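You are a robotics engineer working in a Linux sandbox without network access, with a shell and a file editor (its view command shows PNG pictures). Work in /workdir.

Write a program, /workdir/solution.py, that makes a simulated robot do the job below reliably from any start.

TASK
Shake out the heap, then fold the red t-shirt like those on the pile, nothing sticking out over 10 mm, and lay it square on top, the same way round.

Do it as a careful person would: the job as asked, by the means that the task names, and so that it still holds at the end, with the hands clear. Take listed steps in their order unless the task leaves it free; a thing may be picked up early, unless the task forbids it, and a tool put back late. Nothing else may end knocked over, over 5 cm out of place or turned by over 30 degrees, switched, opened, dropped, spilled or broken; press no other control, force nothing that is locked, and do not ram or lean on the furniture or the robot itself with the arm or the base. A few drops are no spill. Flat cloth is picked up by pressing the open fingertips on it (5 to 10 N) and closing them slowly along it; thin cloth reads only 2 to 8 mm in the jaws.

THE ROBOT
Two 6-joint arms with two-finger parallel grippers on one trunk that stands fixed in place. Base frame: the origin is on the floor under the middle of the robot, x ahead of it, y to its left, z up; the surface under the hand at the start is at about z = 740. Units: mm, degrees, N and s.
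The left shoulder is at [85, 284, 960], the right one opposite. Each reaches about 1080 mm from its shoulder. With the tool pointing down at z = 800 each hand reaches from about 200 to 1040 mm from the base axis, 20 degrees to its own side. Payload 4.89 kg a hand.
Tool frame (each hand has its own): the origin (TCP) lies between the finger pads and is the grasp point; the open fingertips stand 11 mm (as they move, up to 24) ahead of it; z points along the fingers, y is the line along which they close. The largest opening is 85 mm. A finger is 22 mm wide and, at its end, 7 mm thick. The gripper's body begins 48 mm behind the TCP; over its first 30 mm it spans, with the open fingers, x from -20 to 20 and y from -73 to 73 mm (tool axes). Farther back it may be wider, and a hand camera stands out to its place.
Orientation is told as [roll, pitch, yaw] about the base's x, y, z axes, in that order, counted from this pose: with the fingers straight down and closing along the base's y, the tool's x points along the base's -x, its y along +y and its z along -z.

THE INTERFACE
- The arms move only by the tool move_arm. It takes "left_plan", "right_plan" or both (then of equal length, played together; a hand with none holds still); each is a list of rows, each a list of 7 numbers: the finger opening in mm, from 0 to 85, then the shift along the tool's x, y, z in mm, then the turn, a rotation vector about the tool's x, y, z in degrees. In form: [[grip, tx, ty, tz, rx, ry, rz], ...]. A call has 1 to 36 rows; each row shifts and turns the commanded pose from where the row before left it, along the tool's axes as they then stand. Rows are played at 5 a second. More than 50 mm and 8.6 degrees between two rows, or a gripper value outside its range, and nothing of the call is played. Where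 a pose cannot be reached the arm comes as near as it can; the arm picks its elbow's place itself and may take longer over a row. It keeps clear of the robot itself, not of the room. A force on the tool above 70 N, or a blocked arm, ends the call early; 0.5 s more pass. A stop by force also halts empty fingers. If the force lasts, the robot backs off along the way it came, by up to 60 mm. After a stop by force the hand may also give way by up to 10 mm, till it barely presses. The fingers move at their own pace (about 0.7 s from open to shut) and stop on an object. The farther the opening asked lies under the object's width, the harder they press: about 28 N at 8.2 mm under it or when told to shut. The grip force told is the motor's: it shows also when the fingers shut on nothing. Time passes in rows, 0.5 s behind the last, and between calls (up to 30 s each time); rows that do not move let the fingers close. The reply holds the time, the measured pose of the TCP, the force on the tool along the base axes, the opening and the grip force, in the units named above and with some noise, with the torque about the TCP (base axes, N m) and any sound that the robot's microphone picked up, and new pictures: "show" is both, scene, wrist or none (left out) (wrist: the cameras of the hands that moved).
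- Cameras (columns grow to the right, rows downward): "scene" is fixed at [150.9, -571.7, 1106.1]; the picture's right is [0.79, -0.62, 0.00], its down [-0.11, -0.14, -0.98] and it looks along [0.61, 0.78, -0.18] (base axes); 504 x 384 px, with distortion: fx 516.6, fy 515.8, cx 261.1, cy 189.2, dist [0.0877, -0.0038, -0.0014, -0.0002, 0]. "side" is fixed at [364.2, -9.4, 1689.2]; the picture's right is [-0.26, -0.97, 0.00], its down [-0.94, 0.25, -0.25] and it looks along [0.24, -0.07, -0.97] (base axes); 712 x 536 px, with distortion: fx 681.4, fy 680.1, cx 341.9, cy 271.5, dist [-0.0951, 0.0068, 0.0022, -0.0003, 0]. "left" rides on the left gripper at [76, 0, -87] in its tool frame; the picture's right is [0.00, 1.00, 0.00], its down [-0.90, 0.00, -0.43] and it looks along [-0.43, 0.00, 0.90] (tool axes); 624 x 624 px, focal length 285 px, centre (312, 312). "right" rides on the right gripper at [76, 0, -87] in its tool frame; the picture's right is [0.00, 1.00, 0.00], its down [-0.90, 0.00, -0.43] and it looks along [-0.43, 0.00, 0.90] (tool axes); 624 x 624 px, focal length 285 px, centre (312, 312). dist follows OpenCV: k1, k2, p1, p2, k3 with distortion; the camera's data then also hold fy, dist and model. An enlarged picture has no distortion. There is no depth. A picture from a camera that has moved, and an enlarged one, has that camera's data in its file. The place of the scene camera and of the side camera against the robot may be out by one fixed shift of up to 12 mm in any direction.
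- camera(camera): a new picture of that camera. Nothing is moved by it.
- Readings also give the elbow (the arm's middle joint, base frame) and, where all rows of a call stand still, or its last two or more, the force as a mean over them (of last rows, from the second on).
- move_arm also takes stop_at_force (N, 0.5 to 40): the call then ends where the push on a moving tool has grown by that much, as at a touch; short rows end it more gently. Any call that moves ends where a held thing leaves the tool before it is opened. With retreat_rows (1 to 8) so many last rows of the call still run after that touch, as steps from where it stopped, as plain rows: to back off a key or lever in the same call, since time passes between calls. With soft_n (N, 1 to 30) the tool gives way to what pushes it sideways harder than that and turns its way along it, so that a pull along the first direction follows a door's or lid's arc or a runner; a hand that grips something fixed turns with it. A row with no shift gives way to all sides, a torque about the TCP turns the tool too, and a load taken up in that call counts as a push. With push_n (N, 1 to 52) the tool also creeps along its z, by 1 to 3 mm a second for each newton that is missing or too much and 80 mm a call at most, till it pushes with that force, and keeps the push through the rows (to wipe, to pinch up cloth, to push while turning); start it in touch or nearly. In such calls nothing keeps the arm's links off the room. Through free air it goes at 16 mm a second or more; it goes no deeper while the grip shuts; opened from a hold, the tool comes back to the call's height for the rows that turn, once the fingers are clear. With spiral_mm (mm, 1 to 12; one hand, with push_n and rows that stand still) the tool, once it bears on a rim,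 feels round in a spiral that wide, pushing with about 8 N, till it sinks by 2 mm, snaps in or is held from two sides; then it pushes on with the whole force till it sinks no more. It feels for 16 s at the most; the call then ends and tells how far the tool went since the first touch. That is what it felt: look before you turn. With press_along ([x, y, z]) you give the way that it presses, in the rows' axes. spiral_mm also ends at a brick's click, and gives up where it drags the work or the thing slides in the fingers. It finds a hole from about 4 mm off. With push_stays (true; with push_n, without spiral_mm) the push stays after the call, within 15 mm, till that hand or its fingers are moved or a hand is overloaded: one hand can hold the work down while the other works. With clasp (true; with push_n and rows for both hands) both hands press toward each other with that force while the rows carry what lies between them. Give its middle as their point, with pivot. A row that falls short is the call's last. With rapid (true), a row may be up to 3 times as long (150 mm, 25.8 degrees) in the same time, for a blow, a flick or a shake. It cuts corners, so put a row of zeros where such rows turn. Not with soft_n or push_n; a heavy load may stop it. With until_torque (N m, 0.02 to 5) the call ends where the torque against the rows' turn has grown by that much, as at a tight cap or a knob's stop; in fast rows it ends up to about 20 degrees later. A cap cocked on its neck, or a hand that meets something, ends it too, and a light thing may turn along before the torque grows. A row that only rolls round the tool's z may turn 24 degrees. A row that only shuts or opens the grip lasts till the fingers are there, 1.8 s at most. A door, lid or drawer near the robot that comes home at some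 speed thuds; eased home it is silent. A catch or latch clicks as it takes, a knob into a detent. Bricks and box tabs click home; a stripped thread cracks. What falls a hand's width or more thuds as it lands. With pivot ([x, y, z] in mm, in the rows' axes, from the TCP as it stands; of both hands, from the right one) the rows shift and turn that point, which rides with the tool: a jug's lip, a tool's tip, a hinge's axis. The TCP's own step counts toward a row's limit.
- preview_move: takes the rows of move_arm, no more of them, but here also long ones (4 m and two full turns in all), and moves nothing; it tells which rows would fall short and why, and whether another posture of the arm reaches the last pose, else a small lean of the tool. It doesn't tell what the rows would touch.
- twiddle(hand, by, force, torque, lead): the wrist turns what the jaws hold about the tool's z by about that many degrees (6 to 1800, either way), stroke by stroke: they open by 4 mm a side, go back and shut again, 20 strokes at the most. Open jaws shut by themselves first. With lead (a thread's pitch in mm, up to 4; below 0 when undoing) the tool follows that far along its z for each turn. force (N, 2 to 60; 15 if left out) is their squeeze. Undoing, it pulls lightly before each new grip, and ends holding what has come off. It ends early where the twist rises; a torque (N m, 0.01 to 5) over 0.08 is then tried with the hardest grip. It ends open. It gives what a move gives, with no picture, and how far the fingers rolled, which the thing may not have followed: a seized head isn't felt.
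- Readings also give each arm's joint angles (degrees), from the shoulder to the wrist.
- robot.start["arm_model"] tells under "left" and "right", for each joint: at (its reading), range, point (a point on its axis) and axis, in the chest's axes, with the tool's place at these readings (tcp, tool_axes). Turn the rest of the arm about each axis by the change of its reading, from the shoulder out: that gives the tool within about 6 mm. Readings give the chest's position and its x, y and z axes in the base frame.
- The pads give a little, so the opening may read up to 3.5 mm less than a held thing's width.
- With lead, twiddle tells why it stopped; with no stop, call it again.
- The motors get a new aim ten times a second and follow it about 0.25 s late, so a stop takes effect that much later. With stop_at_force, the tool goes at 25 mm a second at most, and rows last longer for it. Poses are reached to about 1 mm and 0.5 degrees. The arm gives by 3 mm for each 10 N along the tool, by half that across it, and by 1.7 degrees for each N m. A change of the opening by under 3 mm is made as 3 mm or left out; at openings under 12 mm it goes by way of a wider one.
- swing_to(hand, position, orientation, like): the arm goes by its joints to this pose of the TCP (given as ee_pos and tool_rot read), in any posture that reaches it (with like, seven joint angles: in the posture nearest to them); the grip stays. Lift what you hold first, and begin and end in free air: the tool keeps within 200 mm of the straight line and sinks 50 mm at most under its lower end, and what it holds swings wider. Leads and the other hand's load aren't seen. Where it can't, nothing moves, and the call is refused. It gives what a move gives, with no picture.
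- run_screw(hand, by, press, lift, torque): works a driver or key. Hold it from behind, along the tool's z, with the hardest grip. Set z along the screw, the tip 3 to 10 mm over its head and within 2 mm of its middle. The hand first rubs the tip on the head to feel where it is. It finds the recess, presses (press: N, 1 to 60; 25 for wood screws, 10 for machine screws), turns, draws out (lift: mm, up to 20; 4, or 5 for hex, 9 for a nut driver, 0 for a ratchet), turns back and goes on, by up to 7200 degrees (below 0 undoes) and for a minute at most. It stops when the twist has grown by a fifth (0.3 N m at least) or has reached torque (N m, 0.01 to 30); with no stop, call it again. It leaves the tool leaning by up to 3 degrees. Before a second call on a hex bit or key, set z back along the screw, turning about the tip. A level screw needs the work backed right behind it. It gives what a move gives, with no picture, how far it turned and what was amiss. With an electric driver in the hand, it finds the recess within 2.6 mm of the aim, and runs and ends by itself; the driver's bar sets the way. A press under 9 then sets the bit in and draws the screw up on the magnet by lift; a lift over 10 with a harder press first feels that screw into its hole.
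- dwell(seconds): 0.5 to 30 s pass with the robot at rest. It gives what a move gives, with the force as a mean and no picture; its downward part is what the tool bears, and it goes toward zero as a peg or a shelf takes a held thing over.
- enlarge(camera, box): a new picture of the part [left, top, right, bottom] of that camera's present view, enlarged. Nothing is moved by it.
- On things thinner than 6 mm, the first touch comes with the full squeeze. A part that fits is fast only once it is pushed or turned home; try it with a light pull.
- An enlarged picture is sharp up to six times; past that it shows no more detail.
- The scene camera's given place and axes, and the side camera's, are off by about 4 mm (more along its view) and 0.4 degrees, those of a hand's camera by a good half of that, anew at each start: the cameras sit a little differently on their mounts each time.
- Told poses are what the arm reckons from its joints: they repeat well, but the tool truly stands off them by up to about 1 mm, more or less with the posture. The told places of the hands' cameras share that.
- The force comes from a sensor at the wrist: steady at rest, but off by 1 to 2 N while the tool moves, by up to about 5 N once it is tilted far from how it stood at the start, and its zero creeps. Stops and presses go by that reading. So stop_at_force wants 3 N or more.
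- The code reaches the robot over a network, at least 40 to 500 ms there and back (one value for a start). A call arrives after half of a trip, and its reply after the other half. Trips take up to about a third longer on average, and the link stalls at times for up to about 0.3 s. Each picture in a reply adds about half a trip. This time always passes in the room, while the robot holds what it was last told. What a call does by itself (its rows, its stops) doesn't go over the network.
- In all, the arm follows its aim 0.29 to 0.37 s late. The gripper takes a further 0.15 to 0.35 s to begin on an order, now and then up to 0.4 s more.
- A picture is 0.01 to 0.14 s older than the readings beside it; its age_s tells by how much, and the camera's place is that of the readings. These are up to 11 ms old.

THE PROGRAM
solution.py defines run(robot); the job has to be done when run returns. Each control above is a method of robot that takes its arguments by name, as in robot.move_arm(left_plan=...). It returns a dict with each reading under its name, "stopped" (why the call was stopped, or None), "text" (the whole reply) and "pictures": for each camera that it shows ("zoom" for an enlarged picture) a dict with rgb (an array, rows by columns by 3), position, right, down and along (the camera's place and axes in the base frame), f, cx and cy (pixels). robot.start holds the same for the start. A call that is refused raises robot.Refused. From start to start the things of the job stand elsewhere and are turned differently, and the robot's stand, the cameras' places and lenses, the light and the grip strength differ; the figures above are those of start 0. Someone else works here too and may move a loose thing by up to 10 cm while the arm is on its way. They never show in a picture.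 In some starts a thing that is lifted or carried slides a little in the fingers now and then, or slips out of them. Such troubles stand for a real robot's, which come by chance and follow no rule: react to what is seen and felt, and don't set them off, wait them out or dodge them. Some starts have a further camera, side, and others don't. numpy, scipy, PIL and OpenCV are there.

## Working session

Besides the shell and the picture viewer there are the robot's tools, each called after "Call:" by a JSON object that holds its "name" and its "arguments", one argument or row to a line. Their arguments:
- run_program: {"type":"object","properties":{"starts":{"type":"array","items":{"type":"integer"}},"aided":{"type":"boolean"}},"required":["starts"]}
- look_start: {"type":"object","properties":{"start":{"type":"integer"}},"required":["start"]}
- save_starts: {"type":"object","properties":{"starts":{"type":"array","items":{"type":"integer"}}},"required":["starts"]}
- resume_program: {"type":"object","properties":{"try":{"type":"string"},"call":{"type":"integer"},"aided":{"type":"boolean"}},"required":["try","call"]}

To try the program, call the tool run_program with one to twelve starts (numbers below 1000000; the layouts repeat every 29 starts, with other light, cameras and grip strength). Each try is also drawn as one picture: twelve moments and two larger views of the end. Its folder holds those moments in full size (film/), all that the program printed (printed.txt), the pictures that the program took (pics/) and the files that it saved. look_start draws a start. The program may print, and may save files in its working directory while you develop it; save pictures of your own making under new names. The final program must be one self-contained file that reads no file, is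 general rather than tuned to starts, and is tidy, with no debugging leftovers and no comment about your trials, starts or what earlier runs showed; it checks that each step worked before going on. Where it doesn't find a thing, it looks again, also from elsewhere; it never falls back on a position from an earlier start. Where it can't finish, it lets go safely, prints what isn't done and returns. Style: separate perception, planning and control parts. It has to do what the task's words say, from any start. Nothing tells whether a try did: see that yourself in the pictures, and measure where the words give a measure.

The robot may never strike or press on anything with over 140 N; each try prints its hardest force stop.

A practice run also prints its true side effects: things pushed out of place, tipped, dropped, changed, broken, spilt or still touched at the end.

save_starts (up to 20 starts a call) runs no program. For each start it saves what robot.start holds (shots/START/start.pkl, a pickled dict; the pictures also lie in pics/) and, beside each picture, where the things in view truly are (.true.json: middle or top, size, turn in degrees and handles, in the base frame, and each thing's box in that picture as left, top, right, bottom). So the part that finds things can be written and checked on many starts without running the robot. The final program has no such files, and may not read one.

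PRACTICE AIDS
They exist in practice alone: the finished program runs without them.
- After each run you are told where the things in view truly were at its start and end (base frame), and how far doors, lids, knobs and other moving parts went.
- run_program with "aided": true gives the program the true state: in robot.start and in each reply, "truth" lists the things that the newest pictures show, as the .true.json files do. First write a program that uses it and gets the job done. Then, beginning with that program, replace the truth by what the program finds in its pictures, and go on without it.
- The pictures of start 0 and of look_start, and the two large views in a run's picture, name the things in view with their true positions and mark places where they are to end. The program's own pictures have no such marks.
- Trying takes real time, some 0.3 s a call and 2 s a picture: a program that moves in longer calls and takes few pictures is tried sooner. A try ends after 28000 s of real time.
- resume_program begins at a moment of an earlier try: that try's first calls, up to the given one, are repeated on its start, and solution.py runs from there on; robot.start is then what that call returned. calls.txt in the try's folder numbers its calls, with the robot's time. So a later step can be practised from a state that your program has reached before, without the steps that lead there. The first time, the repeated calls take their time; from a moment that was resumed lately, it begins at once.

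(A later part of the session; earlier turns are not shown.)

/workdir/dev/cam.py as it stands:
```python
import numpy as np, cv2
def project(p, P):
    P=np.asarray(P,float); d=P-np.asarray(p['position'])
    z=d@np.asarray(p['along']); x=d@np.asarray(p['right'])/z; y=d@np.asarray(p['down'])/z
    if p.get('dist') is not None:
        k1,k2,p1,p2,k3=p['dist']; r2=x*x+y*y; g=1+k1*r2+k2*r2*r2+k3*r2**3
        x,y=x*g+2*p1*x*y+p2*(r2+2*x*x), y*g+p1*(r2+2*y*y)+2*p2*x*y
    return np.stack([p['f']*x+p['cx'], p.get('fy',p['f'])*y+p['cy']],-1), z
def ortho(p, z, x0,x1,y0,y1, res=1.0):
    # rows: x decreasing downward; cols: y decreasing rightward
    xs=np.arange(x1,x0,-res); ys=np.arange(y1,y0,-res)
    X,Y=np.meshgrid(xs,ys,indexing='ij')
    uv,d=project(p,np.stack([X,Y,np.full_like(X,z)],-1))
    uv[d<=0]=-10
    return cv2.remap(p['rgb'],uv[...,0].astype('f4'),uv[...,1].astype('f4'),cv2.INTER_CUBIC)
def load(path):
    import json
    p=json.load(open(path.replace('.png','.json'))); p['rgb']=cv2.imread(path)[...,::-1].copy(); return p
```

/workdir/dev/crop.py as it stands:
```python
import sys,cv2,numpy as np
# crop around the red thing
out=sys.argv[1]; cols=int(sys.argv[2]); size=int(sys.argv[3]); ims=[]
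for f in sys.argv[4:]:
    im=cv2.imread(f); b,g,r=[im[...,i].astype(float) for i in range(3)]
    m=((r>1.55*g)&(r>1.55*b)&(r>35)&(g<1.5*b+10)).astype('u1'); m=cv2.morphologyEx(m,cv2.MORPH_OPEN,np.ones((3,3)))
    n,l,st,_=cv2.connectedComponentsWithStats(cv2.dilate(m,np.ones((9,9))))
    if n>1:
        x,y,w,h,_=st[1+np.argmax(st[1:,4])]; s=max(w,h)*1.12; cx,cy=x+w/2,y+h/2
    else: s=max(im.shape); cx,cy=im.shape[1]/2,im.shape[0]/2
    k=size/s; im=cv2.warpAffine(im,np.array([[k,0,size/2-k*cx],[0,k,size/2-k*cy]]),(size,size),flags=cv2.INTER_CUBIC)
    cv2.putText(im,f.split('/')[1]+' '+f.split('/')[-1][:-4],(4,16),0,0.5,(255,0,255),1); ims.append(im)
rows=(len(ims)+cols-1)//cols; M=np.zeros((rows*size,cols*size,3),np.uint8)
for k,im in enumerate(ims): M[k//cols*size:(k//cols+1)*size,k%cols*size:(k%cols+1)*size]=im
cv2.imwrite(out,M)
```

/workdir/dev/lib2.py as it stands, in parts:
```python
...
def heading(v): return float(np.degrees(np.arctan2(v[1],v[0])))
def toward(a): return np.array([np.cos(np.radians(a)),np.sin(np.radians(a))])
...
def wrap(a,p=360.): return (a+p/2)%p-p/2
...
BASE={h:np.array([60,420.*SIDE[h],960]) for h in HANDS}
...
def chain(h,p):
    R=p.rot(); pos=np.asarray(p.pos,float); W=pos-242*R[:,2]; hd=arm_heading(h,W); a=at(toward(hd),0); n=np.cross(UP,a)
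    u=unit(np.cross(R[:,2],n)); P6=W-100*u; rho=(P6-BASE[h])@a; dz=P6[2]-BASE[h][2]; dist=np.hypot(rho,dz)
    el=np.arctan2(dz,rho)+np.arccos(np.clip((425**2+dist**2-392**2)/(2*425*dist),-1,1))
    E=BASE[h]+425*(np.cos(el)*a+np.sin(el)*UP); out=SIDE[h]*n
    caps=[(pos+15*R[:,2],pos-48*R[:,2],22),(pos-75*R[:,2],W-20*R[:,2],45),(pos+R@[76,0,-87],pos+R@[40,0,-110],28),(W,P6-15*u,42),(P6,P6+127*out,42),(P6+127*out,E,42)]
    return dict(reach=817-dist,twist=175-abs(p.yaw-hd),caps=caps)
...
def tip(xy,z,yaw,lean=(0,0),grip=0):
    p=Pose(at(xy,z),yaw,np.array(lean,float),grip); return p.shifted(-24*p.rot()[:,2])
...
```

View /workdir/runs/009_start21/film.png

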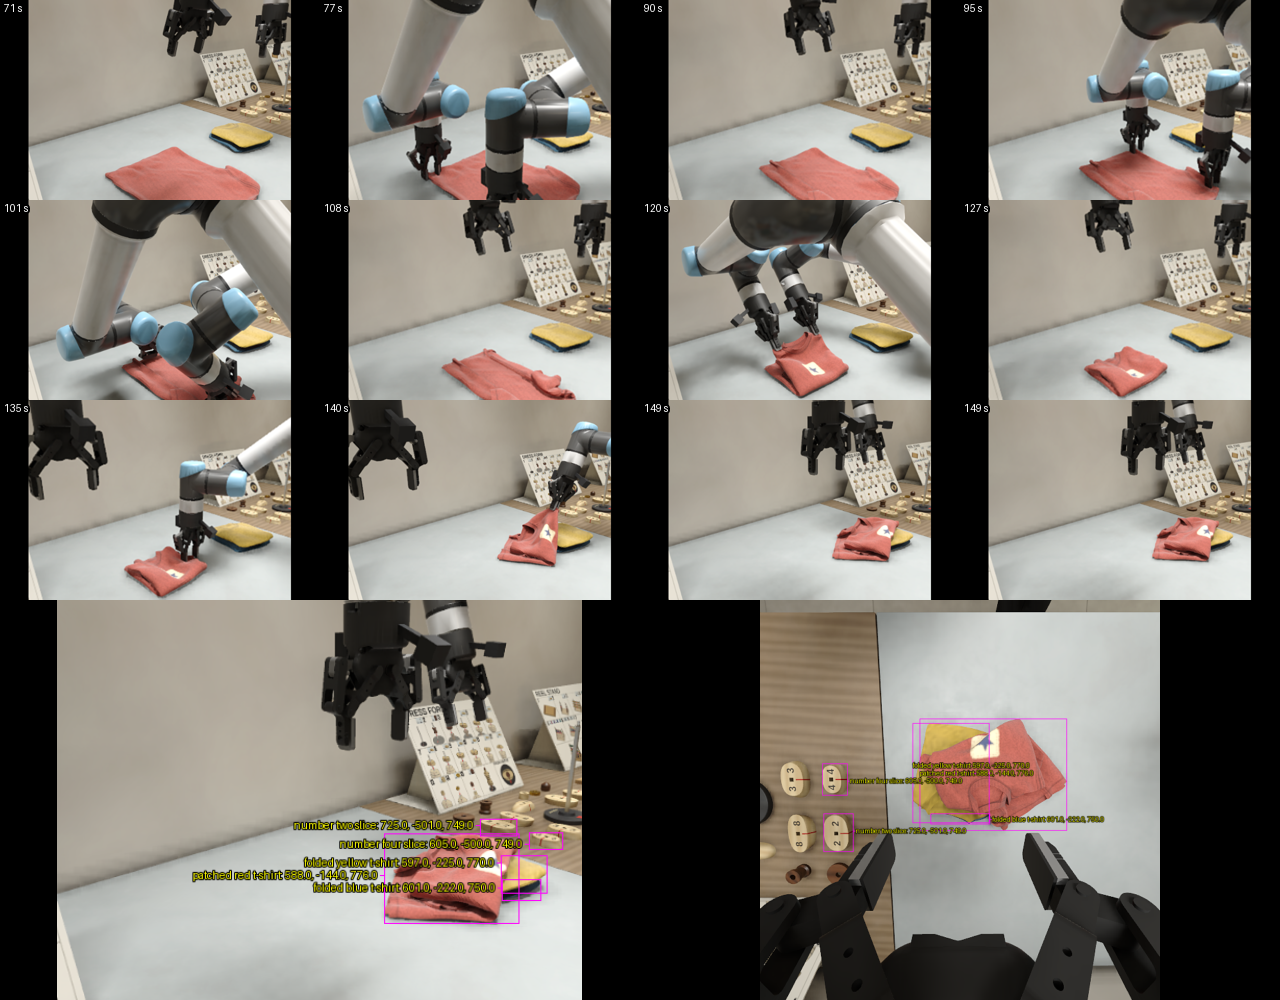

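View /workdir/start0/pics/000_side.png

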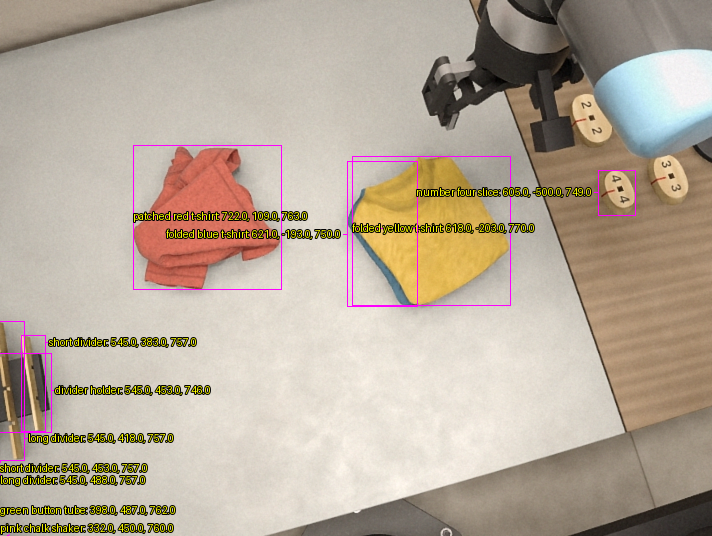

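```bash
cd /workdir; ls runs/007_start21/pics runs/008_start21/pics runs/009_start21/pics | grep -v json | tr '\n' ' '; cat shots/0/pics/*side*.true.json | head -100
```

```text
runs/007_start21/pics: 027_zoom.png 030_left.png 030_right.png 031_left.png 031_right.png 032_scene.png 033_scene.png 034_left.png 034_right.png 034_scene.png 036_left.png 036_right.png 039_zoom.png  runs/008_start21/pics: 042_zoom.png 044_zoom.png 047_left.png 047_right.png 048_left.png 048_right.png 050_left.png 050_right.png 050_scene.png 055_zoom.png 057_left.png 057_right.png 059_left.png 059_right.png 061_left.png 061_right.png 061_scene.png 066_zoom.png 068_left.png 068_right.png 069_left.png 069_right.png 071_left.png 071_right.png 071_scene.png 075_zoom.png 079_right.png 081_right.png 084_left.png 084_right.png 084_scene.png 085_right.png 085_scene.png 089_zoom.png 090_scene.png  runs/009_start21/pics: 043_zoom.png 045_left.png 045_right.png 047_left.png 047_right.png 048_left.png 048_right.png 048_scene.png 053_zoom.png 055_left.png 055_right.png 057_left.png 057_right.png 058_left.png 058_right.png 058_scene.png 063_zoom.png 065_left.png 065_right.png 067_left.png 067_right.png 068_left.png 068_right.png 068_scene.png 073_zoom.png 076_right.png 078_right.png 079_right.png 079_scene.png 080_right.png 080_scene.png 084_zoom.png 085_scene.png {"time_s": 0.0, "things": [{"name": "patched red t-shirt", "centre": [722.0, 109.0, 763.0], "corners": [[646.0, 19.0, 744.0], [805.0, 31.0, 763.0], [838.0, 118.0, 753.0], [649.0, 205.0, 745.0]], "top_z": 800.0, "own_corners": [[643.0, 63.0, 742.0], [728.0, 29.0, 755.0], [802.0, 42.0, 751.0], [658.0, 195.0, 741.0]], "lies_open": 0.24, "neck": [835.0, 109.0, 755.0], "box": [133, 145, 281, 289]}, {"name": "short divider", "centre": [545.0, 383.0, 757.0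], "size": [133.0, 4.0, 22.0], "yaw": -180.0, "tilt": 0, "foot_top_z": [746.0, 768.0], "box": [21, 335, 45, 431]}, {"name": "long divider", "centre": [545.0, 418.0, 757.0], "size": [193.0, 4.0, 22.0], "yaw": -180.0, "tilt": 0, "foot_top_z": [746.0, 768.0], "box": [-7, 321, 24, 460]}, {"name": "short divider", "centre": [545.0, 453.0, 757.0], "size": [133.0, 4.0, 22.0], "yaw": -180.0, "tilt": 0, "foot_top_z": [746.0, 768.0], "box": [-27, 348, -4, 444]}, {"name": "divider holder", "centre": [545.0, 453.0, 746.0], "size": [164.0, 80.0, 12.0], "yaw": -90.0, "tilt": 0, "foot_top_z": [740.0, 752.0], "box": [-36, 353, 51, 432]}, {"name": "long divider", "centre": [545.0, 488.0, 757.0], "size": [193.0, 4.0, 22.0], "yaw": -180.0, "tilt": 0, "foot_top_z": [746.0, 768.0], "box": [-35, 409, -25, 472]}, {"name": "folded yellow t-shirt", "centre": [618.0, -203.0, 770.0], "size": [180.0, 199.0, 20.0], "yaw": -73.0, "tilt": 0, "foot_top_z": [760.0, 781.0], "box": [352, 156, 510, 305]}, {"name": "short divider", "centre": [545.0, 523.0, 757.0], "size": [133.0, 4.0, 22.0], "yaw": -180.0, "tilt": 0, "foot_top_z": [746.0, 768.0]}, {"name": "green button tube", "centre": [398.0, 487.0, 762.0], "size": [27.0, 27.0, 44.0], "yaw": -90.0, "tilt": 0, "foot_top_z": [740.0, 784.0], "box": [-33, 497, -8, 521]}, {"name": "folded blue t-shirt", "centre": [621.0, -193.0, 750.0], "size": [180.0, 199.0, 20.0], "yaw": -76.0, "tilt": 0, "foot_top_z": [737.0, 762.0], "box": [347, 161, 417, 306]}, {"name": "pink chalk shaker", "centre": [332.0, 450.0, 760.0], "size": [28.0, 28.0, 41.0], "yaw": -90.0, "tilt": 0, "foot_top_z": [740.0, 781.0], "box": [-8, 539, 26, 556]}, {"name": "blue darning wool", "centre": [332.0, 525.0, 761.0], "size": [29.0, 28.0, 42.0], "yaw": -90.0, "tilt": 0, "foot_top_z": [740.0, 782.0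]}, {"name": "number four slice", "centre": [605.0, -500.0, 749.0], "size": [70.0, 47.0, 17.0], "yaw": -180.0, "tilt": 0, "foot_top_z": [740.0, 757.0], "box": [598, 170, 635, 215]}]}
```

```bash
cd /workdir; cat > dev/t3.py <<'EOF'
import sys,json,glob; sys.path.insert(0,'dev')
from lib2 import *
for s in range(29):
    T={}
    for f in glob.glob(f'shots/{s}/pics/*.true.json'):
        for t in json.load(open(f))['things']: T[t['name']]=t
    y=T['folded yellow t-shirt']; c=np.array(y['centre'][:2]); a=wrap(y['yaw']+90); u=toward(a); v=toward(a+90)
    out=[]
    for h,(p,q) in (('left',(85,72)),('left',(0,72)),('left',(-85,72)),('left',(-85,-72)),('right',(85,-72)),('right',(85,72))):
        xy=c+p*u+q*v; row=[]
        for L in (0,45,70):
            best=-1e9
            for dd in range(-30,31,10):
                d=toward(heading(BASE[h][:2]-xy)+dd)
                best=max(best,chain(h,tip(xy,795,0,L*d))['reach'])
            row.append(int(best))
        out.append(row)
    hc=T.get('divider holder',{}).get('centre')
    print(s,c,round(a),hc,T['patched red t-shirt']['centre'][:2],out)
EOF
python3 dev/t3.py
```

```text
0 [ 618. -203.] 17 [545.0, 453.0, 746.0] [722.0, 109.0] [[107, 275, 277], [149, 318, 319], [184, 354, 353], [48, 215, 219], [238, 410, 405], [229, 400, 396]]
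1 [ 814. -159.] 25 [595.0, 503.0, 746.0] [745.0, 161.0] [[-11, 154, 160], [33, 200, 205], [72, 239, 243], [-60, 104, 112], [28, 195, 200], [41, 209, 213]]
2 [ 793. -260.] -27 [545.0, 353.0, 746.0] [677.0, -40.0] [[-145, 19, 28], [-62, 103, 111], [21, 187, 193], [-21, 144, 151], [142, 311, 312], [59, 226, 230]]
3 [ 738. -488.] -36 [745.0, 153.0, 746.0] [847.0, -238.0] [[-276, -112, -101], [-193, -29, -19], [-111, 53, 62], [-157, 7, 17], [195, 365, 363], [129, 298, 299]]
4 [ 566. -255.] -35 [495.0, 353.0, 746.0] [653.0, 1.0] [[13, 180, 185], [96, 264, 267], [179, 349, 348], [130, 298, 300], [384, 565, 546], [280, 453, 445]]
5 [ 817. -389.] 12 [595.0, 203.0, 746.0] [682.0, -199.0] [[-175, -10, 0], [-126, 38, 47], [-82, 82, 90], [-211, -46, -35], [65, 232, 236], [87, 254, 258]]
6 [ 699. -337.] -12 [645.0, 353.0, 746.0] [777.0, -67.0] [[-99, 66, 74], [-27, 138, 145], [41, 208, 213], [-53, 112, 119], [214, 384, 381], [171, 341, 340]]
7 [ 769. -291.] 31 [545.0, 353.0, 746.0] [717.0, -62.0] [[-39, 126, 133], [-13, 152, 158], [4, 171, 176], [-138, 26, 36], [94, 262, 265], [140, 309, 310]]
8 [ 660. -244.] -4 [495.0, 403.0, 746.0] [634.0, 61.0] [[7, 174, 179], [74, 241, 245], [137, 306, 307], [30, 197, 202], [234, 406, 401], [190, 360, 358]]
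9 [ 617. -132.] 17 [545.0, 553.0, 746.0] [677.0, 174.0] [[152, 321, 321], [199, 370, 367], [239, 411, 406], [106, 274, 276], [218, 389, 385], [195, 365, 363]]
10 [ 714. -298.] 2 [495.0, 303.0, 746.0] [609.0, -108.0] [[-57, 108, 116], [3, 169, 175], [59, 226, 230], [-57, 108, 116], [177, 347, 346], [158, 328, 328]]
11 [ 650. -308.] 11 [545.0, 353.0, 746.0] [586.0, 11.0] [[0, 167, 173], [46, 213, 218], [86, 254, 257], [-46, 119, 126], [231, 403, 398], [232, 403, 399]]
12 [ 602. -345.] 29 [495.0, 303.0, 746.0] [606.0, -90.0] [[40, 207, 212], [54, 222, 226], [60, 228, 232], [-83, 81, 90], [268, 440, 433], [313, 488, 477]]
13 [ 610. -224.] 5 [595.0, 403.0, 746.0] [723.0, 85.0] [[75, 243, 247], [131, 300, 301], [181, 351, 350], [57, 224, 228], [267, 439, 433], [235, 406, 402]]
14 [ 754. -336.] 29 [495.0, 303.0, 746.0] [634.0, -43.0] [[-60, 104, 112], [-35, 130, 137], [-18, 148, 154], [-160, 4, 13], [115, 283, 285], [163, 333, 333]]
15 [ 789. -280.] -34 [545.0, 353.0, 746.0] [700.0, -64.0] [[-165, 0, 9], [-80, 85, 93], [4, 170, 176], [-22, 143, 150], [161, 330, 330], [67, 234, 238]]
16 [ 709. -271.] -1 [695.0, 303.0, 746.0] [789.0, -52.0] [[-41, 124, 131], [22, 189, 195], [83, 251, 254], [-26, 139, 146], [184, 354, 353], [153, 322, 323]]
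17 [ 765. -111.] 10 [595.0, 503.0, 746.0] [731.0, 107.0] [[25, 192, 197], [89, 257, 260], [148, 318, 318], [36, 203, 208], [80, 248, 251], [49, 217, 221]]
18 [ 684. -238.] -11 [495.0, 403.0, 746.0] [600.0, -18.0] [[-19, 146, 152], [53, 221, 225], [125, 293, 295], [34, 201, 206], [221, 392, 388], [162, 331, 331]]
19 [ 729. -192.] -21 [495.0, 403.0, 746.0] [670.0, 78.0] [[-44, 121, 129], [37, 204, 209], [118, 287, 289], [61, 228, 232], [186, 357, 355], [102, 270, 273]]
20 [ 783. -251.] 3 [545.0, 353.0, 746.0] [703.0, 7.0] [[-79, 85, 93], [-15, 150, 157], [45, 212, 216], [-64, 100, 108], [102, 271, 273], [80, 247, 251]]
21 [ 597. -225.] -12 [545.0, 453.0, 746.0] [659.0, 38.0] [[52, 219, 223], [124, 292, 294], [193, 363, 361], [96, 264, 267], [307, 481, 471], [239, 411, 406]]
22 [ 542. -186.] 18 [495.0, 503.0, 746.0] [667.0, 97.0] [[177, 346, 345], [213, 384, 381], [242, 413, 408], [102, 270, 272], [305, 480, 470], [288, 462, 453]]
23 [ 589. -250.] 23 [545.0, 403.0, 746.0] [689.0, -12.0] [[107, 276, 278], [136, 305, 306], [156, 325, 326], [14, 180, 186], [271, 444, 437], [282, 456, 448]]
24 [ 607. -323.] -3 [495.0, 303.0, 746.0] [630.0, -126.0] [[-7, 159, 165], [52, 219, 224], [107, 275, 278], [-10, 155, 162], [293, 466, 457], [264, 437, 430]]
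25 [ 644. -246.] -37 [645.0, 353.0, 746.0] [761.0, 12.0] [[-37, 128, 135], [46, 213, 218], [131, 300, 301], [98, 267, 269], [309, 484, 473], [203, 373, 371]]
26 [ 805. -303.] -31 [645.0, 353.0, 746.0] [791.0, -71.0] [[-188, -23, -13], [-103, 61, 70], [-19, 146, 152], [-55, 110, 117], [140, 309, 309], [55, 222, 226]]
27 [ 727. -259.] -5 [595.0, 353.0, 746.0] [707.0, -58.0] [[-55, 110, 117], [13, 180, 186], [80, 248, 251], [-19, 146, 152], [171, 340, 340], [130, 298, 300]]
28 [ 757. -364.] -1 [645.0, 253.0, 746.0] [761.0, -69.0] [[-139, 25, 35], [-76, 88, 96], [-18, 148, 154], [-130, 34, 44], [140, 308, 309], [127, 296, 297]]
```

```bash
cd /workdir; python3 dev/orth.py dev/a.png 4 260 1.3 745 runs/008_start21/pics/044_zoom.png runs/008_start21/pics/055_zoom.png runs/008_start21/pics/066_zoom.png runs/008_start21/pics/075_zoom.png runs/009_start21/pics/043_zoom.png runs/009_start21/pics/053_zoom.png runs/009_start21/pics/063_zoom.png runs/009_start21/pics/073_zoom.png
```

```text
(no output)
```

View /workdir/dev/a.png

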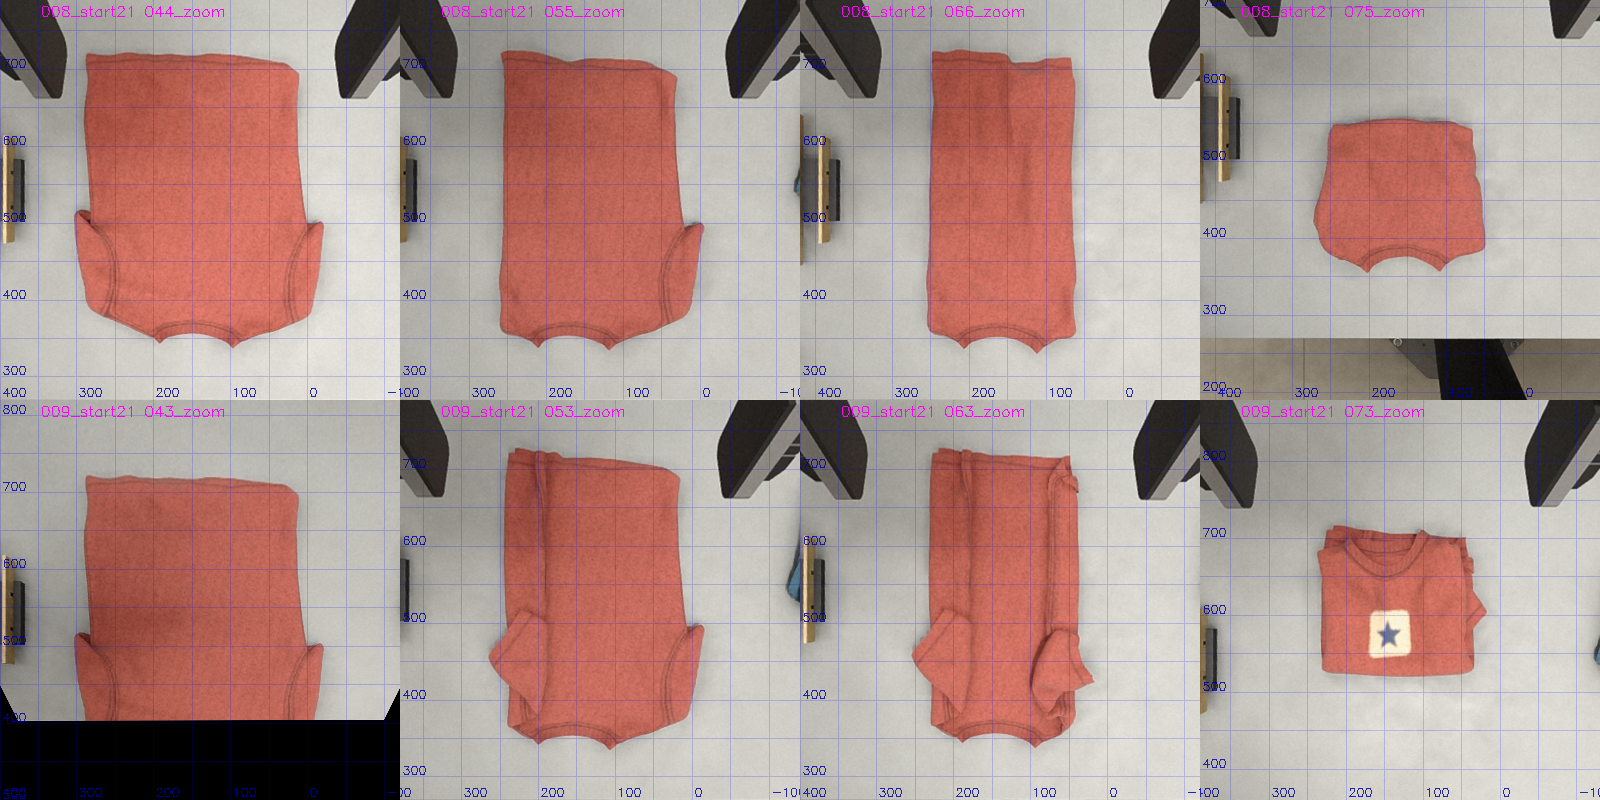

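```bash
cd /workdir; for s in 0 9 13 19 22 8 21 17; do echo "== $s"; ls runs/005_start$s/pics | grep png | tr '\n' ' '; echo; grep SHIRT runs/005_start$s/log.txt | cut -c1-260; done
```

```text
== 0
000_left.png 000_right.png 000_scene.png 000_side.png 004_left.png 005_left.png 006_left.png 006_right.png 006_scene.png 007_left.png 007_scene.png 008_right.png 009_right.png 010_right.png 011_right.png 013_left.png 013_right.png 013_scene.png 017_scene.png 018_side.png 019_left.png 019_right.png 019_scene.png 024_left.png 025_zoom.png 
SHIRT {'centre': [722.0, 109.0, 763.0], 'own_corners': [[643.0, 63.0, 742.0], [728.0, 29.0, 755.0], [802.0, 42.0, 751.0], [658.0, 195.0, 741.0]], 'neck': [835.0, 109.0, 755.0], 'lies_open': 0.24}
SHIRT {'centre': [629.0, 125.0, 1110.0], 'own_corners': [[607.0, 111.0, 1300.0], [609.0, 64.0, 1120.0], [672.0, 181.0, 941.0], [553.0, 69.0, 1019.0]], 'neck': [638.0, 124.0, 964.0], 'lies_open': 0.11}
SHIRT {'centre': [613.0, 123.0, 1110.0], 'own_corners': [[609.0, 101.0, 1299.0], [639.0, 64.0, 1120.0], [603.0, 189.0, 940.0], [583.0, 33.0, 1021.0]], 'neck': [617.0, 127.0, 963.0], 'lies_open': 0.12}
SHIRT {'centre': [613.0, 123.0, 1110.0], 'own_corners': [[609.0, 101.0, 1299.0], [636.0, 63.0, 1120.0], [608.0, 191.0, 940.0], [584.0, 36.0, 1016.0]], 'neck': [616.0, 129.0, 963.0], 'lies_open': 0.11}
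SHIRT {'centre': [611.0, 149.0, 1048.0], 'own_corners': [[617.0, 243.0, 1174.0], [662.0, 235.0, 989.0], [591.0, 187.0, 818.0], [620.0, -44.0, 1185.0]], 'neck': [611.0, 8.0, 963.0], 'lies_open': 0.14}
SHIRT {'centre': [616.0, 150.0, 1067.0], 'own_corners': [[618.0, 271.0, 1176.0], [674.0, 311.0, 989.0], [592.0, 150.0, 852.0], [620.0, -74.0, 1185.0]], 'neck': [608.0, 22.0, 978.0], 'lies_open': 0.18}
SHIRT {'centre': [496.0, 150.0, 752.0], 'own_corners': [[398.0, 267.0, 767.0], [561.0, 370.0, 748.0], [703.0, 155.0, 744.0], [401.0, -69.0, 779.0]], 'neck': [574.0, 5.0, 743.0], 'lies_open': 0.71}
SHIRT {'centre': [493.0, 167.0, 748.0], 'own_corners': [[387.0, 269.0, 764.0], [561.0, 370.0, 748.0], [703.0, 155.0, 742.0], [427.0, 49.0, 759.0]], 'neck': [550.0, 8.0, 747.0], 'lies_open': 0.72}
== 9
000_left.png 000_right.png 000_scene.png 000_side.png 004_left.png 005_left.png 006_left.png 006_right.png 006_scene.png 007_left.png 007_scene.png 008_right.png 009_right.png 010_right.png 012_right.png 013_left.png 013_right.png 013_scene.png 016_scene.png 017_side.png 018_left.png 018_right.png 018_scene.png 023_left.png 024_zoom.png 
SHIRT {'centre': [677.0, 174.0, 763.0], 'own_corners': [[599.0, 127.0, 742.0], [685.0, 94.0, 755.0], [758.0, 108.0, 751.0], [612.0, 259.0, 741.0]], 'neck': [790.0, 176.0, 755.0], 'lies_open': 0.24}
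SHIRT {'centre': [627.0, 199.0, 1120.0], 'own_corners': [[613.0, 169.0, 1303.0], [578.0, 177.0, 1118.0], [689.0, 213.0, 948.0], [533.0, 185.0, 1028.0]], 'neck': [633.0, 205.0, 980.0], 'lies_open': 0.13}
SHIRT {'centre': [610.0, 188.0, 1113.0], 'own_corners': [[613.0, 165.0, 1297.0], [595.0, 124.0, 1121.0], [638.0, 246.0, 940.0], [566.0, 103.0, 1023.0]], 'neck': [608.0, 198.0, 973.0], 'lies_open': 0.12}
SHIRT {'centre': [612.0, 188.0, 1113.0], 'own_corners': [[613.0, 163.0, 1299.0], [596.0, 124.0, 1118.0], [636.0, 248.0, 940.0], [579.0, 98.0, 1022.0]], 'neck': [610.0, 201.0, 973.0], 'lies_open': 0.12}
SHIRT {'centre': [619.0, 136.0, 1076.0], 'own_corners': [[615.0, 270.0, 1178.0], [620.0, 62.0, 1191.0], [628.0, 83.0, 885.0], [676.0, 52.0, 1098.0]], 'neck': [632.0, 52.0, 962.0], 'lies_open': 0.14}
SHIRT {'centre': [621.0, 120.0, 1076.0], 'own_corners': [[602.0, 265.0, 1165.0], [620.0, 48.0, 1193.0], [618.0, 66.0, 884.0], [679.0, 33.0, 1099.0]], 'neck': [633.0, 44.0, 960.0], 'lies_open': 0.14}
SHIRT {'centre': [486.0, 120.0, 754.0], 'own_corners': [[381.0, 267.0, 757.0], [402.0, 50.0, 788.0], [686.0, 90.0, 746.0], [475.0, 49.0, 765.0]], 'neck': [579.0, 10.0, 742.0], 'lies_open': 0.44}
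SHIRT {'centre': [474.0, 106.0, 749.0], 'own_corners': [[325.0, 214.0, 742.0], [398.0, 44.0, 784.0], [685.0, 89.0, 746.0], [478.0, 41.0, 761.0]], 'neck': [582.0, 9.0, 742.0], 'lies_open': 0.51}
== 13
000_left.png 000_right.png 000_scene.png 000_side.png 003_left.png 005_left.png 006_left.png 006_right.png 006_scene.png 007_right.png 008_right.png 009_right.png 011_left.png 011_right.png 011_scene.png 015_scene.png 016_side.png 017_left.png 017_right.png 017_scene.png 022_left.png 023_zoom.png 
SHIRT {'centre': [723.0, 85.0, 763.0], 'own_corners': [[632.0, 82.0, 742.0], [691.0, 11.0, 755.0], [762.0, -12.0, 751.0], [708.0, 191.0, 741.0]], 'neck': [823.0, 32.0, 755.0], 'lies_open': 0.24}
SHIRT {'centre': [630.0, 104.0, 1121.0], 'own_corners': [[612.0, 95.0, 1298.0], [590.0, 71.0, 1131.0], [680.0, 135.0, 952.0], [544.0, 99.0, 1026.0]], 'neck': [637.0, 97.0, 979.0], 'lies_open': 0.13}
SHIRT {'centre': [631.0, 109.0, 1121.0], 'own_corners': [[612.0, 95.0, 1299.0], [587.0, 76.0, 1131.0], [685.0, 150.0, 950.0], [542.0, 109.0, 1027.0]], 'neck': [637.0, 117.0, 980.0], 'lies_open': 0.13}
SHIRT {'centre': [623.0, 139.0, 1094.0], 'own_corners': [[611.0, 276.0, 1175.0], [596.0, 175.0, 1041.0], [620.0, -93.0, 1179.0], [629.0, 234.0, 892.0]], 'neck': [611.0, 20.0, 996.0], 'lies_open': 0.13}
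SHIRT {'centre': [619.0, 138.0, 1106.0], 'own_corners': [[610.0, 306.0, 1174.0], [586.0, 180.0, 1062.0], [620.0, -122.0, 1180.0], [636.0, 221.0, 908.0]], 'neck': [619.0, 17.0, 1016.0], 'lies_open': 0.14}
SHIRT {'centre': [462.0, 139.0, 754.0], 'own_corners': [[389.0, 301.0, 762.0], [481.0, 180.0, 742.0], [401.0, -116.0, 776.0], [656.0, 231.0, 747.0]], 'neck': [550.0, 18.0, 742.0], 'lies_open': 0.57}
SHIRT {'centre': [464.0, 166.0, 751.0], 'own_corners': [[383.0, 309.0, 745.0], [492.0, 187.0, 741.0], [400.0, 130.0, 770.0], [663.0, 234.0, 747.0]], 'neck': [540.0, 28.0, 742.0], 'lies_open': 0.54}
== 19
000_left.png 000_right.png 000_scene.png 000_side.png 004_left.png 005_left.png 006_left.png 006_right.png 006_scene.png 007_right.png 008_right.png 010_right.png 013_left.png 013_right.png 013_scene.png 015_left.png 
SHIRT {'centre': [670.0, 78.0, 763.0], 'own_corners': [[584.0, 47.0, 742.0], [661.0, -2.0, 755.0], [736.0, -2.0, 751.0], [622.0, 174.0, 741.0]], 'neck': [780.0, 58.0, 755.0], 'lies_open': 0.24}
SHIRT {'centre': [621.0, 96.0, 1114.0], 'own_corners': [[614.0, 86.0, 1298.0], [586.0, 48.0, 1129.0], [658.0, 142.0, 943.0], [536.0, 69.0, 1021.0]], 'neck': [628.0, 95.0, 970.0], 'lies_open': 0.12}
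SHIRT {'centre': [619.0, 103.0, 1114.0], 'own_corners': [[614.0, 86.0, 1298.0], [583.0, 48.0, 1129.0], [666.0, 161.0, 953.0], [534.0, 64.0, 1021.0]], 'neck': [623.0, 124.0, 971.0], 'lies_open': 0.13}
SHIRT {'centre': [608.0, 95.0, 1076.0], 'own_corners': [[557.0, 103.0, 877.0], [540.0, 119.0, 1027.0], [623.0, 88.0, 1302.0], [620.0, 63.0, 888.0]], 'neck': [690.0, 95.0, 1103.0], 'lies_open': 0.12}
SHIRT {'centre': [633.0, 95.0, 1069.0], 'own_corners': [[631.0, 145.0, 868.0], [640.0, 168.0, 1018.0], [629.0, 81.0, 1300.0], [610.0, 71.0, 881.0]], 'neck': [644.0, 11.0, 1104.0], 'lies_open': 0.12}
== 22
000_left.png 000_right.png 000_scene.png 000_side.png 003_left.png 005_left.png 006_left.png 006_right.png 006_scene.png 007_left.png 007_scene.png 008_right.png 009_right.png 010_right.png 011_right.png 013_left.png 013_right.png 013_scene.png 017_scene.png 018_side.png 019_left.png 019_right.png 019_scene.png 024_left.png 025_zoom.png 
SHIRT {'centre': [667.0, 97.0, 763.0], 'own_corners': [[581.0, 69.0, 742.0], [657.0, 17.0, 755.0], [732.0, 15.0, 751.0], [623.0, 195.0, 741.0]], 'neck': [778.0, 74.0, 755.0], 'lies_open': 0.24}
SHIRT {'centre': [631.0, 123.0, 1119.0], 'own_corners': [[608.0, 113.0, 1303.0], [581.0, 116.0, 1129.0], [682.0, 144.0, 943.0], [545.0, 139.0, 1024.0]], 'neck': [644.0, 111.0, 978.0], 'lies_open': 0.12}
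SHIRT {'centre': [604.0, 115.0, 1117.0], 'own_corners': [[604.0, 92.0, 1304.0], [578.0, 69.0, 1129.0], [620.0, 165.0, 941.0], [534.0, 60.0, 1023.0]], 'neck': [618.0, 117.0, 975.0], 'lies_open': 0.12}
SHIRT {'centre': [602.0, 119.0, 1116.0], 'own_corners': [[604.0, 92.0, 1304.0], [568.0, 76.0, 1131.0], [620.0, 167.0, 941.0], [540.0, 76.0, 1018.0]], 'neck': [615.0, 122.0, 975.0], 'lies_open': 0.12}
SHIRT {'centre': [605.0, 149.0, 1050.0], 'own_corners': [[606.0, 240.0, 1180.0], [609.0, 208.0, 1000.0], [599.0, 194.0, 818.0], [620.0, -51.0, 1173.0]], 'neck': [610.0, 15.0, 961.0], 'lies_open': 0.13}
SHIRT {'centre': [606.0, 149.0, 1069.0], 'own_corners': [[603.0, 268.0, 1182.0], [655.0, 278.0, 1000.0], [596.0, 161.0, 848.0], [619.0, -80.0, 1174.0]], 'neck': [610.0, 39.0, 985.0], 'lies_open': 0.16}
SHIRT {'centre': [488.0, 152.0, 752.0], 'own_corners': [[384.0, 265.0, 772.0], [509.0, 300.0, 774.0], [707.0, 170.0, 750.0], [402.0, -74.0, 769.0]], 'neck': [562.0, 18.0, 756.0], 'lies_open': 0.67}
SHIRT {'centre': [484.0, 164.0, 747.0], 'own_corners': [[372.0, 252.0, 766.0], [511.0, 303.0, 774.0], [707.0, 170.0, 750.0], [421.0, 29.0, 766.0]], 'neck': [547.0, 16.0, 746.0], 'lies_open': 0.7}
== 8
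000_left.png 000_right.png 000_scene.png 000_side.png 004_left.png 005_left.png 006_left.png 006_right.png 006_scene.png 007_left.png 007_scene.png 008_right.png 009_right.png 010_right.png 012_right.png 014_left.png 014_right.png 014_scene.png 025_scene.png 026_side.png 027_left.png 027_right.png 027_scene.png 032_left.png 033_zoom.png 
SHIRT {'centre': [634.0, 61.0, 763.0], 'own_corners': [[546.0, 38.0, 742.0], [619.0, -18.0, 755.0], [693.0, -24.0, 751.0], [595.0, 161.0, 741.0]], 'neck': [743.0, 32.0, 755.0], 'lies_open': 0.24}
SHIRT {'centre': [626.0, 92.0, 1113.0], 'own_corners': [[611.0, 68.0, 1296.0], [598.0, 65.0, 1129.0], [651.0, 123.0, 937.0], [542.0, 96.0, 1017.0]], 'neck': [645.0, 84.0, 972.0], 'lies_open': 0.11}
SHIRT {'centre': [632.0, 85.0, 1113.0], 'own_corners': [[613.0, 69.0, 1296.0], [600.0, 62.0, 1128.0], [658.0, 114.0, 936.0], [549.0, 87.0, 1017.0]], 'neck': [654.0, 74.0, 972.0], 'lies_open': 0.11}
SHIRT {'centre': [634.0, 97.0, 1113.0], 'own_corners': [[613.0, 69.0, 1296.0], [609.0, 85.0, 1127.0], [668.0, 125.0, 939.0], [586.0, 53.0, 1019.0]], 'neck': [646.0, 93.0, 972.0], 'lies_open': 0.11}
SHIRT {'centre': [648.0, 271.0, 1006.0], 'own_corners': [[604.0, 177.0, 1175.0], [616.0, 177.0, 993.0], [711.0, 374.0, 865.0], [587.0, 280.0, 889.0]], 'neck': [613.0, 313.0, 867.0], 'lies_open': 0.2}
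SHIRT {'centre': [633.0, 269.0, 984.0], 'own_corners': [[605.0, 257.0, 1175.0], [580.0, 258.0, 1002.0], [684.0, 294.0, 809.0], [572.0, 241.0, 881.0]], 'neck': [607.0, 253.0, 843.0], 'lies_open': 0.12}
SHIRT {'centre': [591.0, 260.0, 756.0], 'own_corners': [[401.0, 259.0, 745.0], [523.0, 236.0, 742.0], [779.0, 312.0, 746.0], [614.0, 219.0, 741.0]], 'neck': [695.0, 260.0, 742.0], 'lies_open': 0.34}
SHIRT {'centre': [592.0, 260.0, 755.0], 'own_corners': [[397.0, 249.0, 742.0], [523.0, 236.0, 742.0], [779.0, 312.0, 746.0], [614.0, 219.0, 741.0]], 'neck': [695.0, 260.0, 742.0], 'lies_open': 0.35}
== 21
000_left.png 000_right.png 000_scene.png 000_side.png 004_left.png 005_left.png 006_left.png 006_right.png 006_scene.png 007_right.png 008_right.png 010_right.png 011_left.png 011_right.png 011_scene.png 014_scene.png 015_side.png 016_left.png 016_right.png 016_scene.png 021_left.png 022_zoom.png 
SHIRT {'centre': [659.0, 38.0, 763.0], 'own_corners': [[573.0, 8.0, 742.0], [649.0, -42.0, 755.0], [724.0, -43.0, 751.0], [612.0, 135.0, 741.0]], 'neck': [769.0, 17.0, 755.0], 'lies_open': 0.24}
SHIRT {'centre': [623.0, 65.0, 1100.0], 'own_corners': [[603.0, 49.0, 1284.0], [579.0, 63.0, 1111.0], [674.0, 82.0, 925.0], [535.0, 93.0, 1009.0]], 'neck': [630.0, 59.0, 959.0], 'lies_open': 0.12}
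SHIRT {'centre': [625.0, 64.0, 1100.0], 'own_corners': [[602.0, 48.0, 1283.0], [580.0, 58.0, 1110.0], [677.0, 88.0, 923.0], [534.0, 83.0, 1008.0]], 'neck': [633.0, 59.0, 959.0], 'lies_open': 0.12}
SHIRT {'centre': [624.0, 85.0, 1100.0], 'own_corners': [[606.0, 234.0, 1178.0], [611.0, 122.0, 1043.0], [619.0, -149.0, 1185.0], [635.0, 175.0, 898.0]], 'neck': [619.0, -36.0, 1003.0], 'lies_open': 0.12}
SHIRT {'centre': [625.0, 88.0, 1111.0], 'own_corners': [[607.0, 254.0, 1178.0], [611.0, 128.0, 1060.0], [620.0, -170.0, 1184.0], [637.0, 175.0, 913.0]], 'neck': [631.0, -32.0, 1020.0], 'lies_open': 0.12}
SHIRT {'centre': [468.0, 87.0, 756.0], 'own_corners': [[390.0, 250.0, 757.0], [498.0, 126.0, 742.0], [400.0, -164.0, 780.0], [664.0, 174.0, 747.0]], 'neck': [553.0, -36.0, 742.0], 'lies_open': 0.58}
SHIRT {'centre': [468.0, 117.0, 749.0], 'own_corners': [[396.0, 266.0, 747.0], [504.0, 141.0, 742.0], [383.0, 35.0, 777.0], [671.0, 189.0, 747.0]], 'neck': [549.0, -18.0, 742.0], 'lies_open': 0.61}
== 17
000_left.png 000_right.png 000_scene.png 000_side.png 004_left.png 005_left.png 006_left.png 006_right.png 006_scene.png 007_right.png 008_right.png 010_right.png 012_left.png 012_right.png 012_scene.png 014_left.png 
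SHIRT {'centre': [731.0, 107.0, 763.0], 'own_corners': [[645.0, 79.0, 742.0], [721.0, 27.0, 755.0], [796.0, 25.0, 751.0], [687.0, 205.0, 741.0]], 'neck': [842.0, 84.0, 755.0], 'lies_open': 0.24}
SHIRT {'centre': [634.0, 132.0, 1118.0], 'own_corners': [[609.0, 123.0, 1304.0], [578.0, 129.0, 1126.0], [691.0, 140.0, 942.0], [547.0, 153.0, 1023.0]], 'neck': [649.0, 124.0, 977.0], 'lies_open': 0.12}
SHIRT {'centre': [633.0, 135.0, 1118.0], 'own_corners': [[609.0, 123.0, 1304.0], [575.0, 137.0, 1127.0], [694.0, 143.0, 938.0], [545.0, 167.0, 1025.0]], 'neck': [643.0, 128.0, 977.0], 'lies_open': 0.12}
SHIRT {'centre': [617.0, 124.0, 1075.0], 'own_corners': [[597.0, 56.0, 875.0], [637.0, 85.0, 1019.0], [624.0, 96.0, 1301.0], [636.0, 139.0, 887.0]], 'neck': [671.0, 71.0, 1109.0], 'lies_open': 0.1}
SHIRT {'centre': [629.0, 122.0, 1073.0], 'own_corners': [[560.0, 85.0, 874.0], [620.0, 78.0, 1018.0], [619.0, 98.0, 1300.0], [652.0, 119.0, 884.0]], 'neck': [640.0, 48.0, 1108.0], 'lies_open': 0.11}
```

```bash
cd /workdir; r=runs/005_start; python3 dev/crop.py dev/a.png 5 340 ${r}0/pics/006_scene.png ${r}9/pics/006_scene.png ${r}13/pics/006_scene.png ${r}19/pics/006_scene.png ${r}22/pics/006_scene.png ${r}0/pics/006_right.png ${r}9/pics/006_right.png ${r}13/pics/006_right.png ${r}19/pics/006_right.png ${r}22/pics/006_right.png ${r}0/pics/017_scene.png ${r}9/pics/016_scene.png ${r}13/pics/015_scene.png ${r}22/pics/017_scene.png ${r}21/pics/014_scene.png; python3 dev/orth.py dev/b.png 3 260 1.1 745 ${r}0/pics/025_zoom.png ${r}22/pics/025_zoom.png ${r}9/pics/024_zoom.png ${r}13/pics/023_zoom.png ${r}21/pics/022_zoom.png ${r}8/pics/033_zoom.png
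```

```text
(no output)
```

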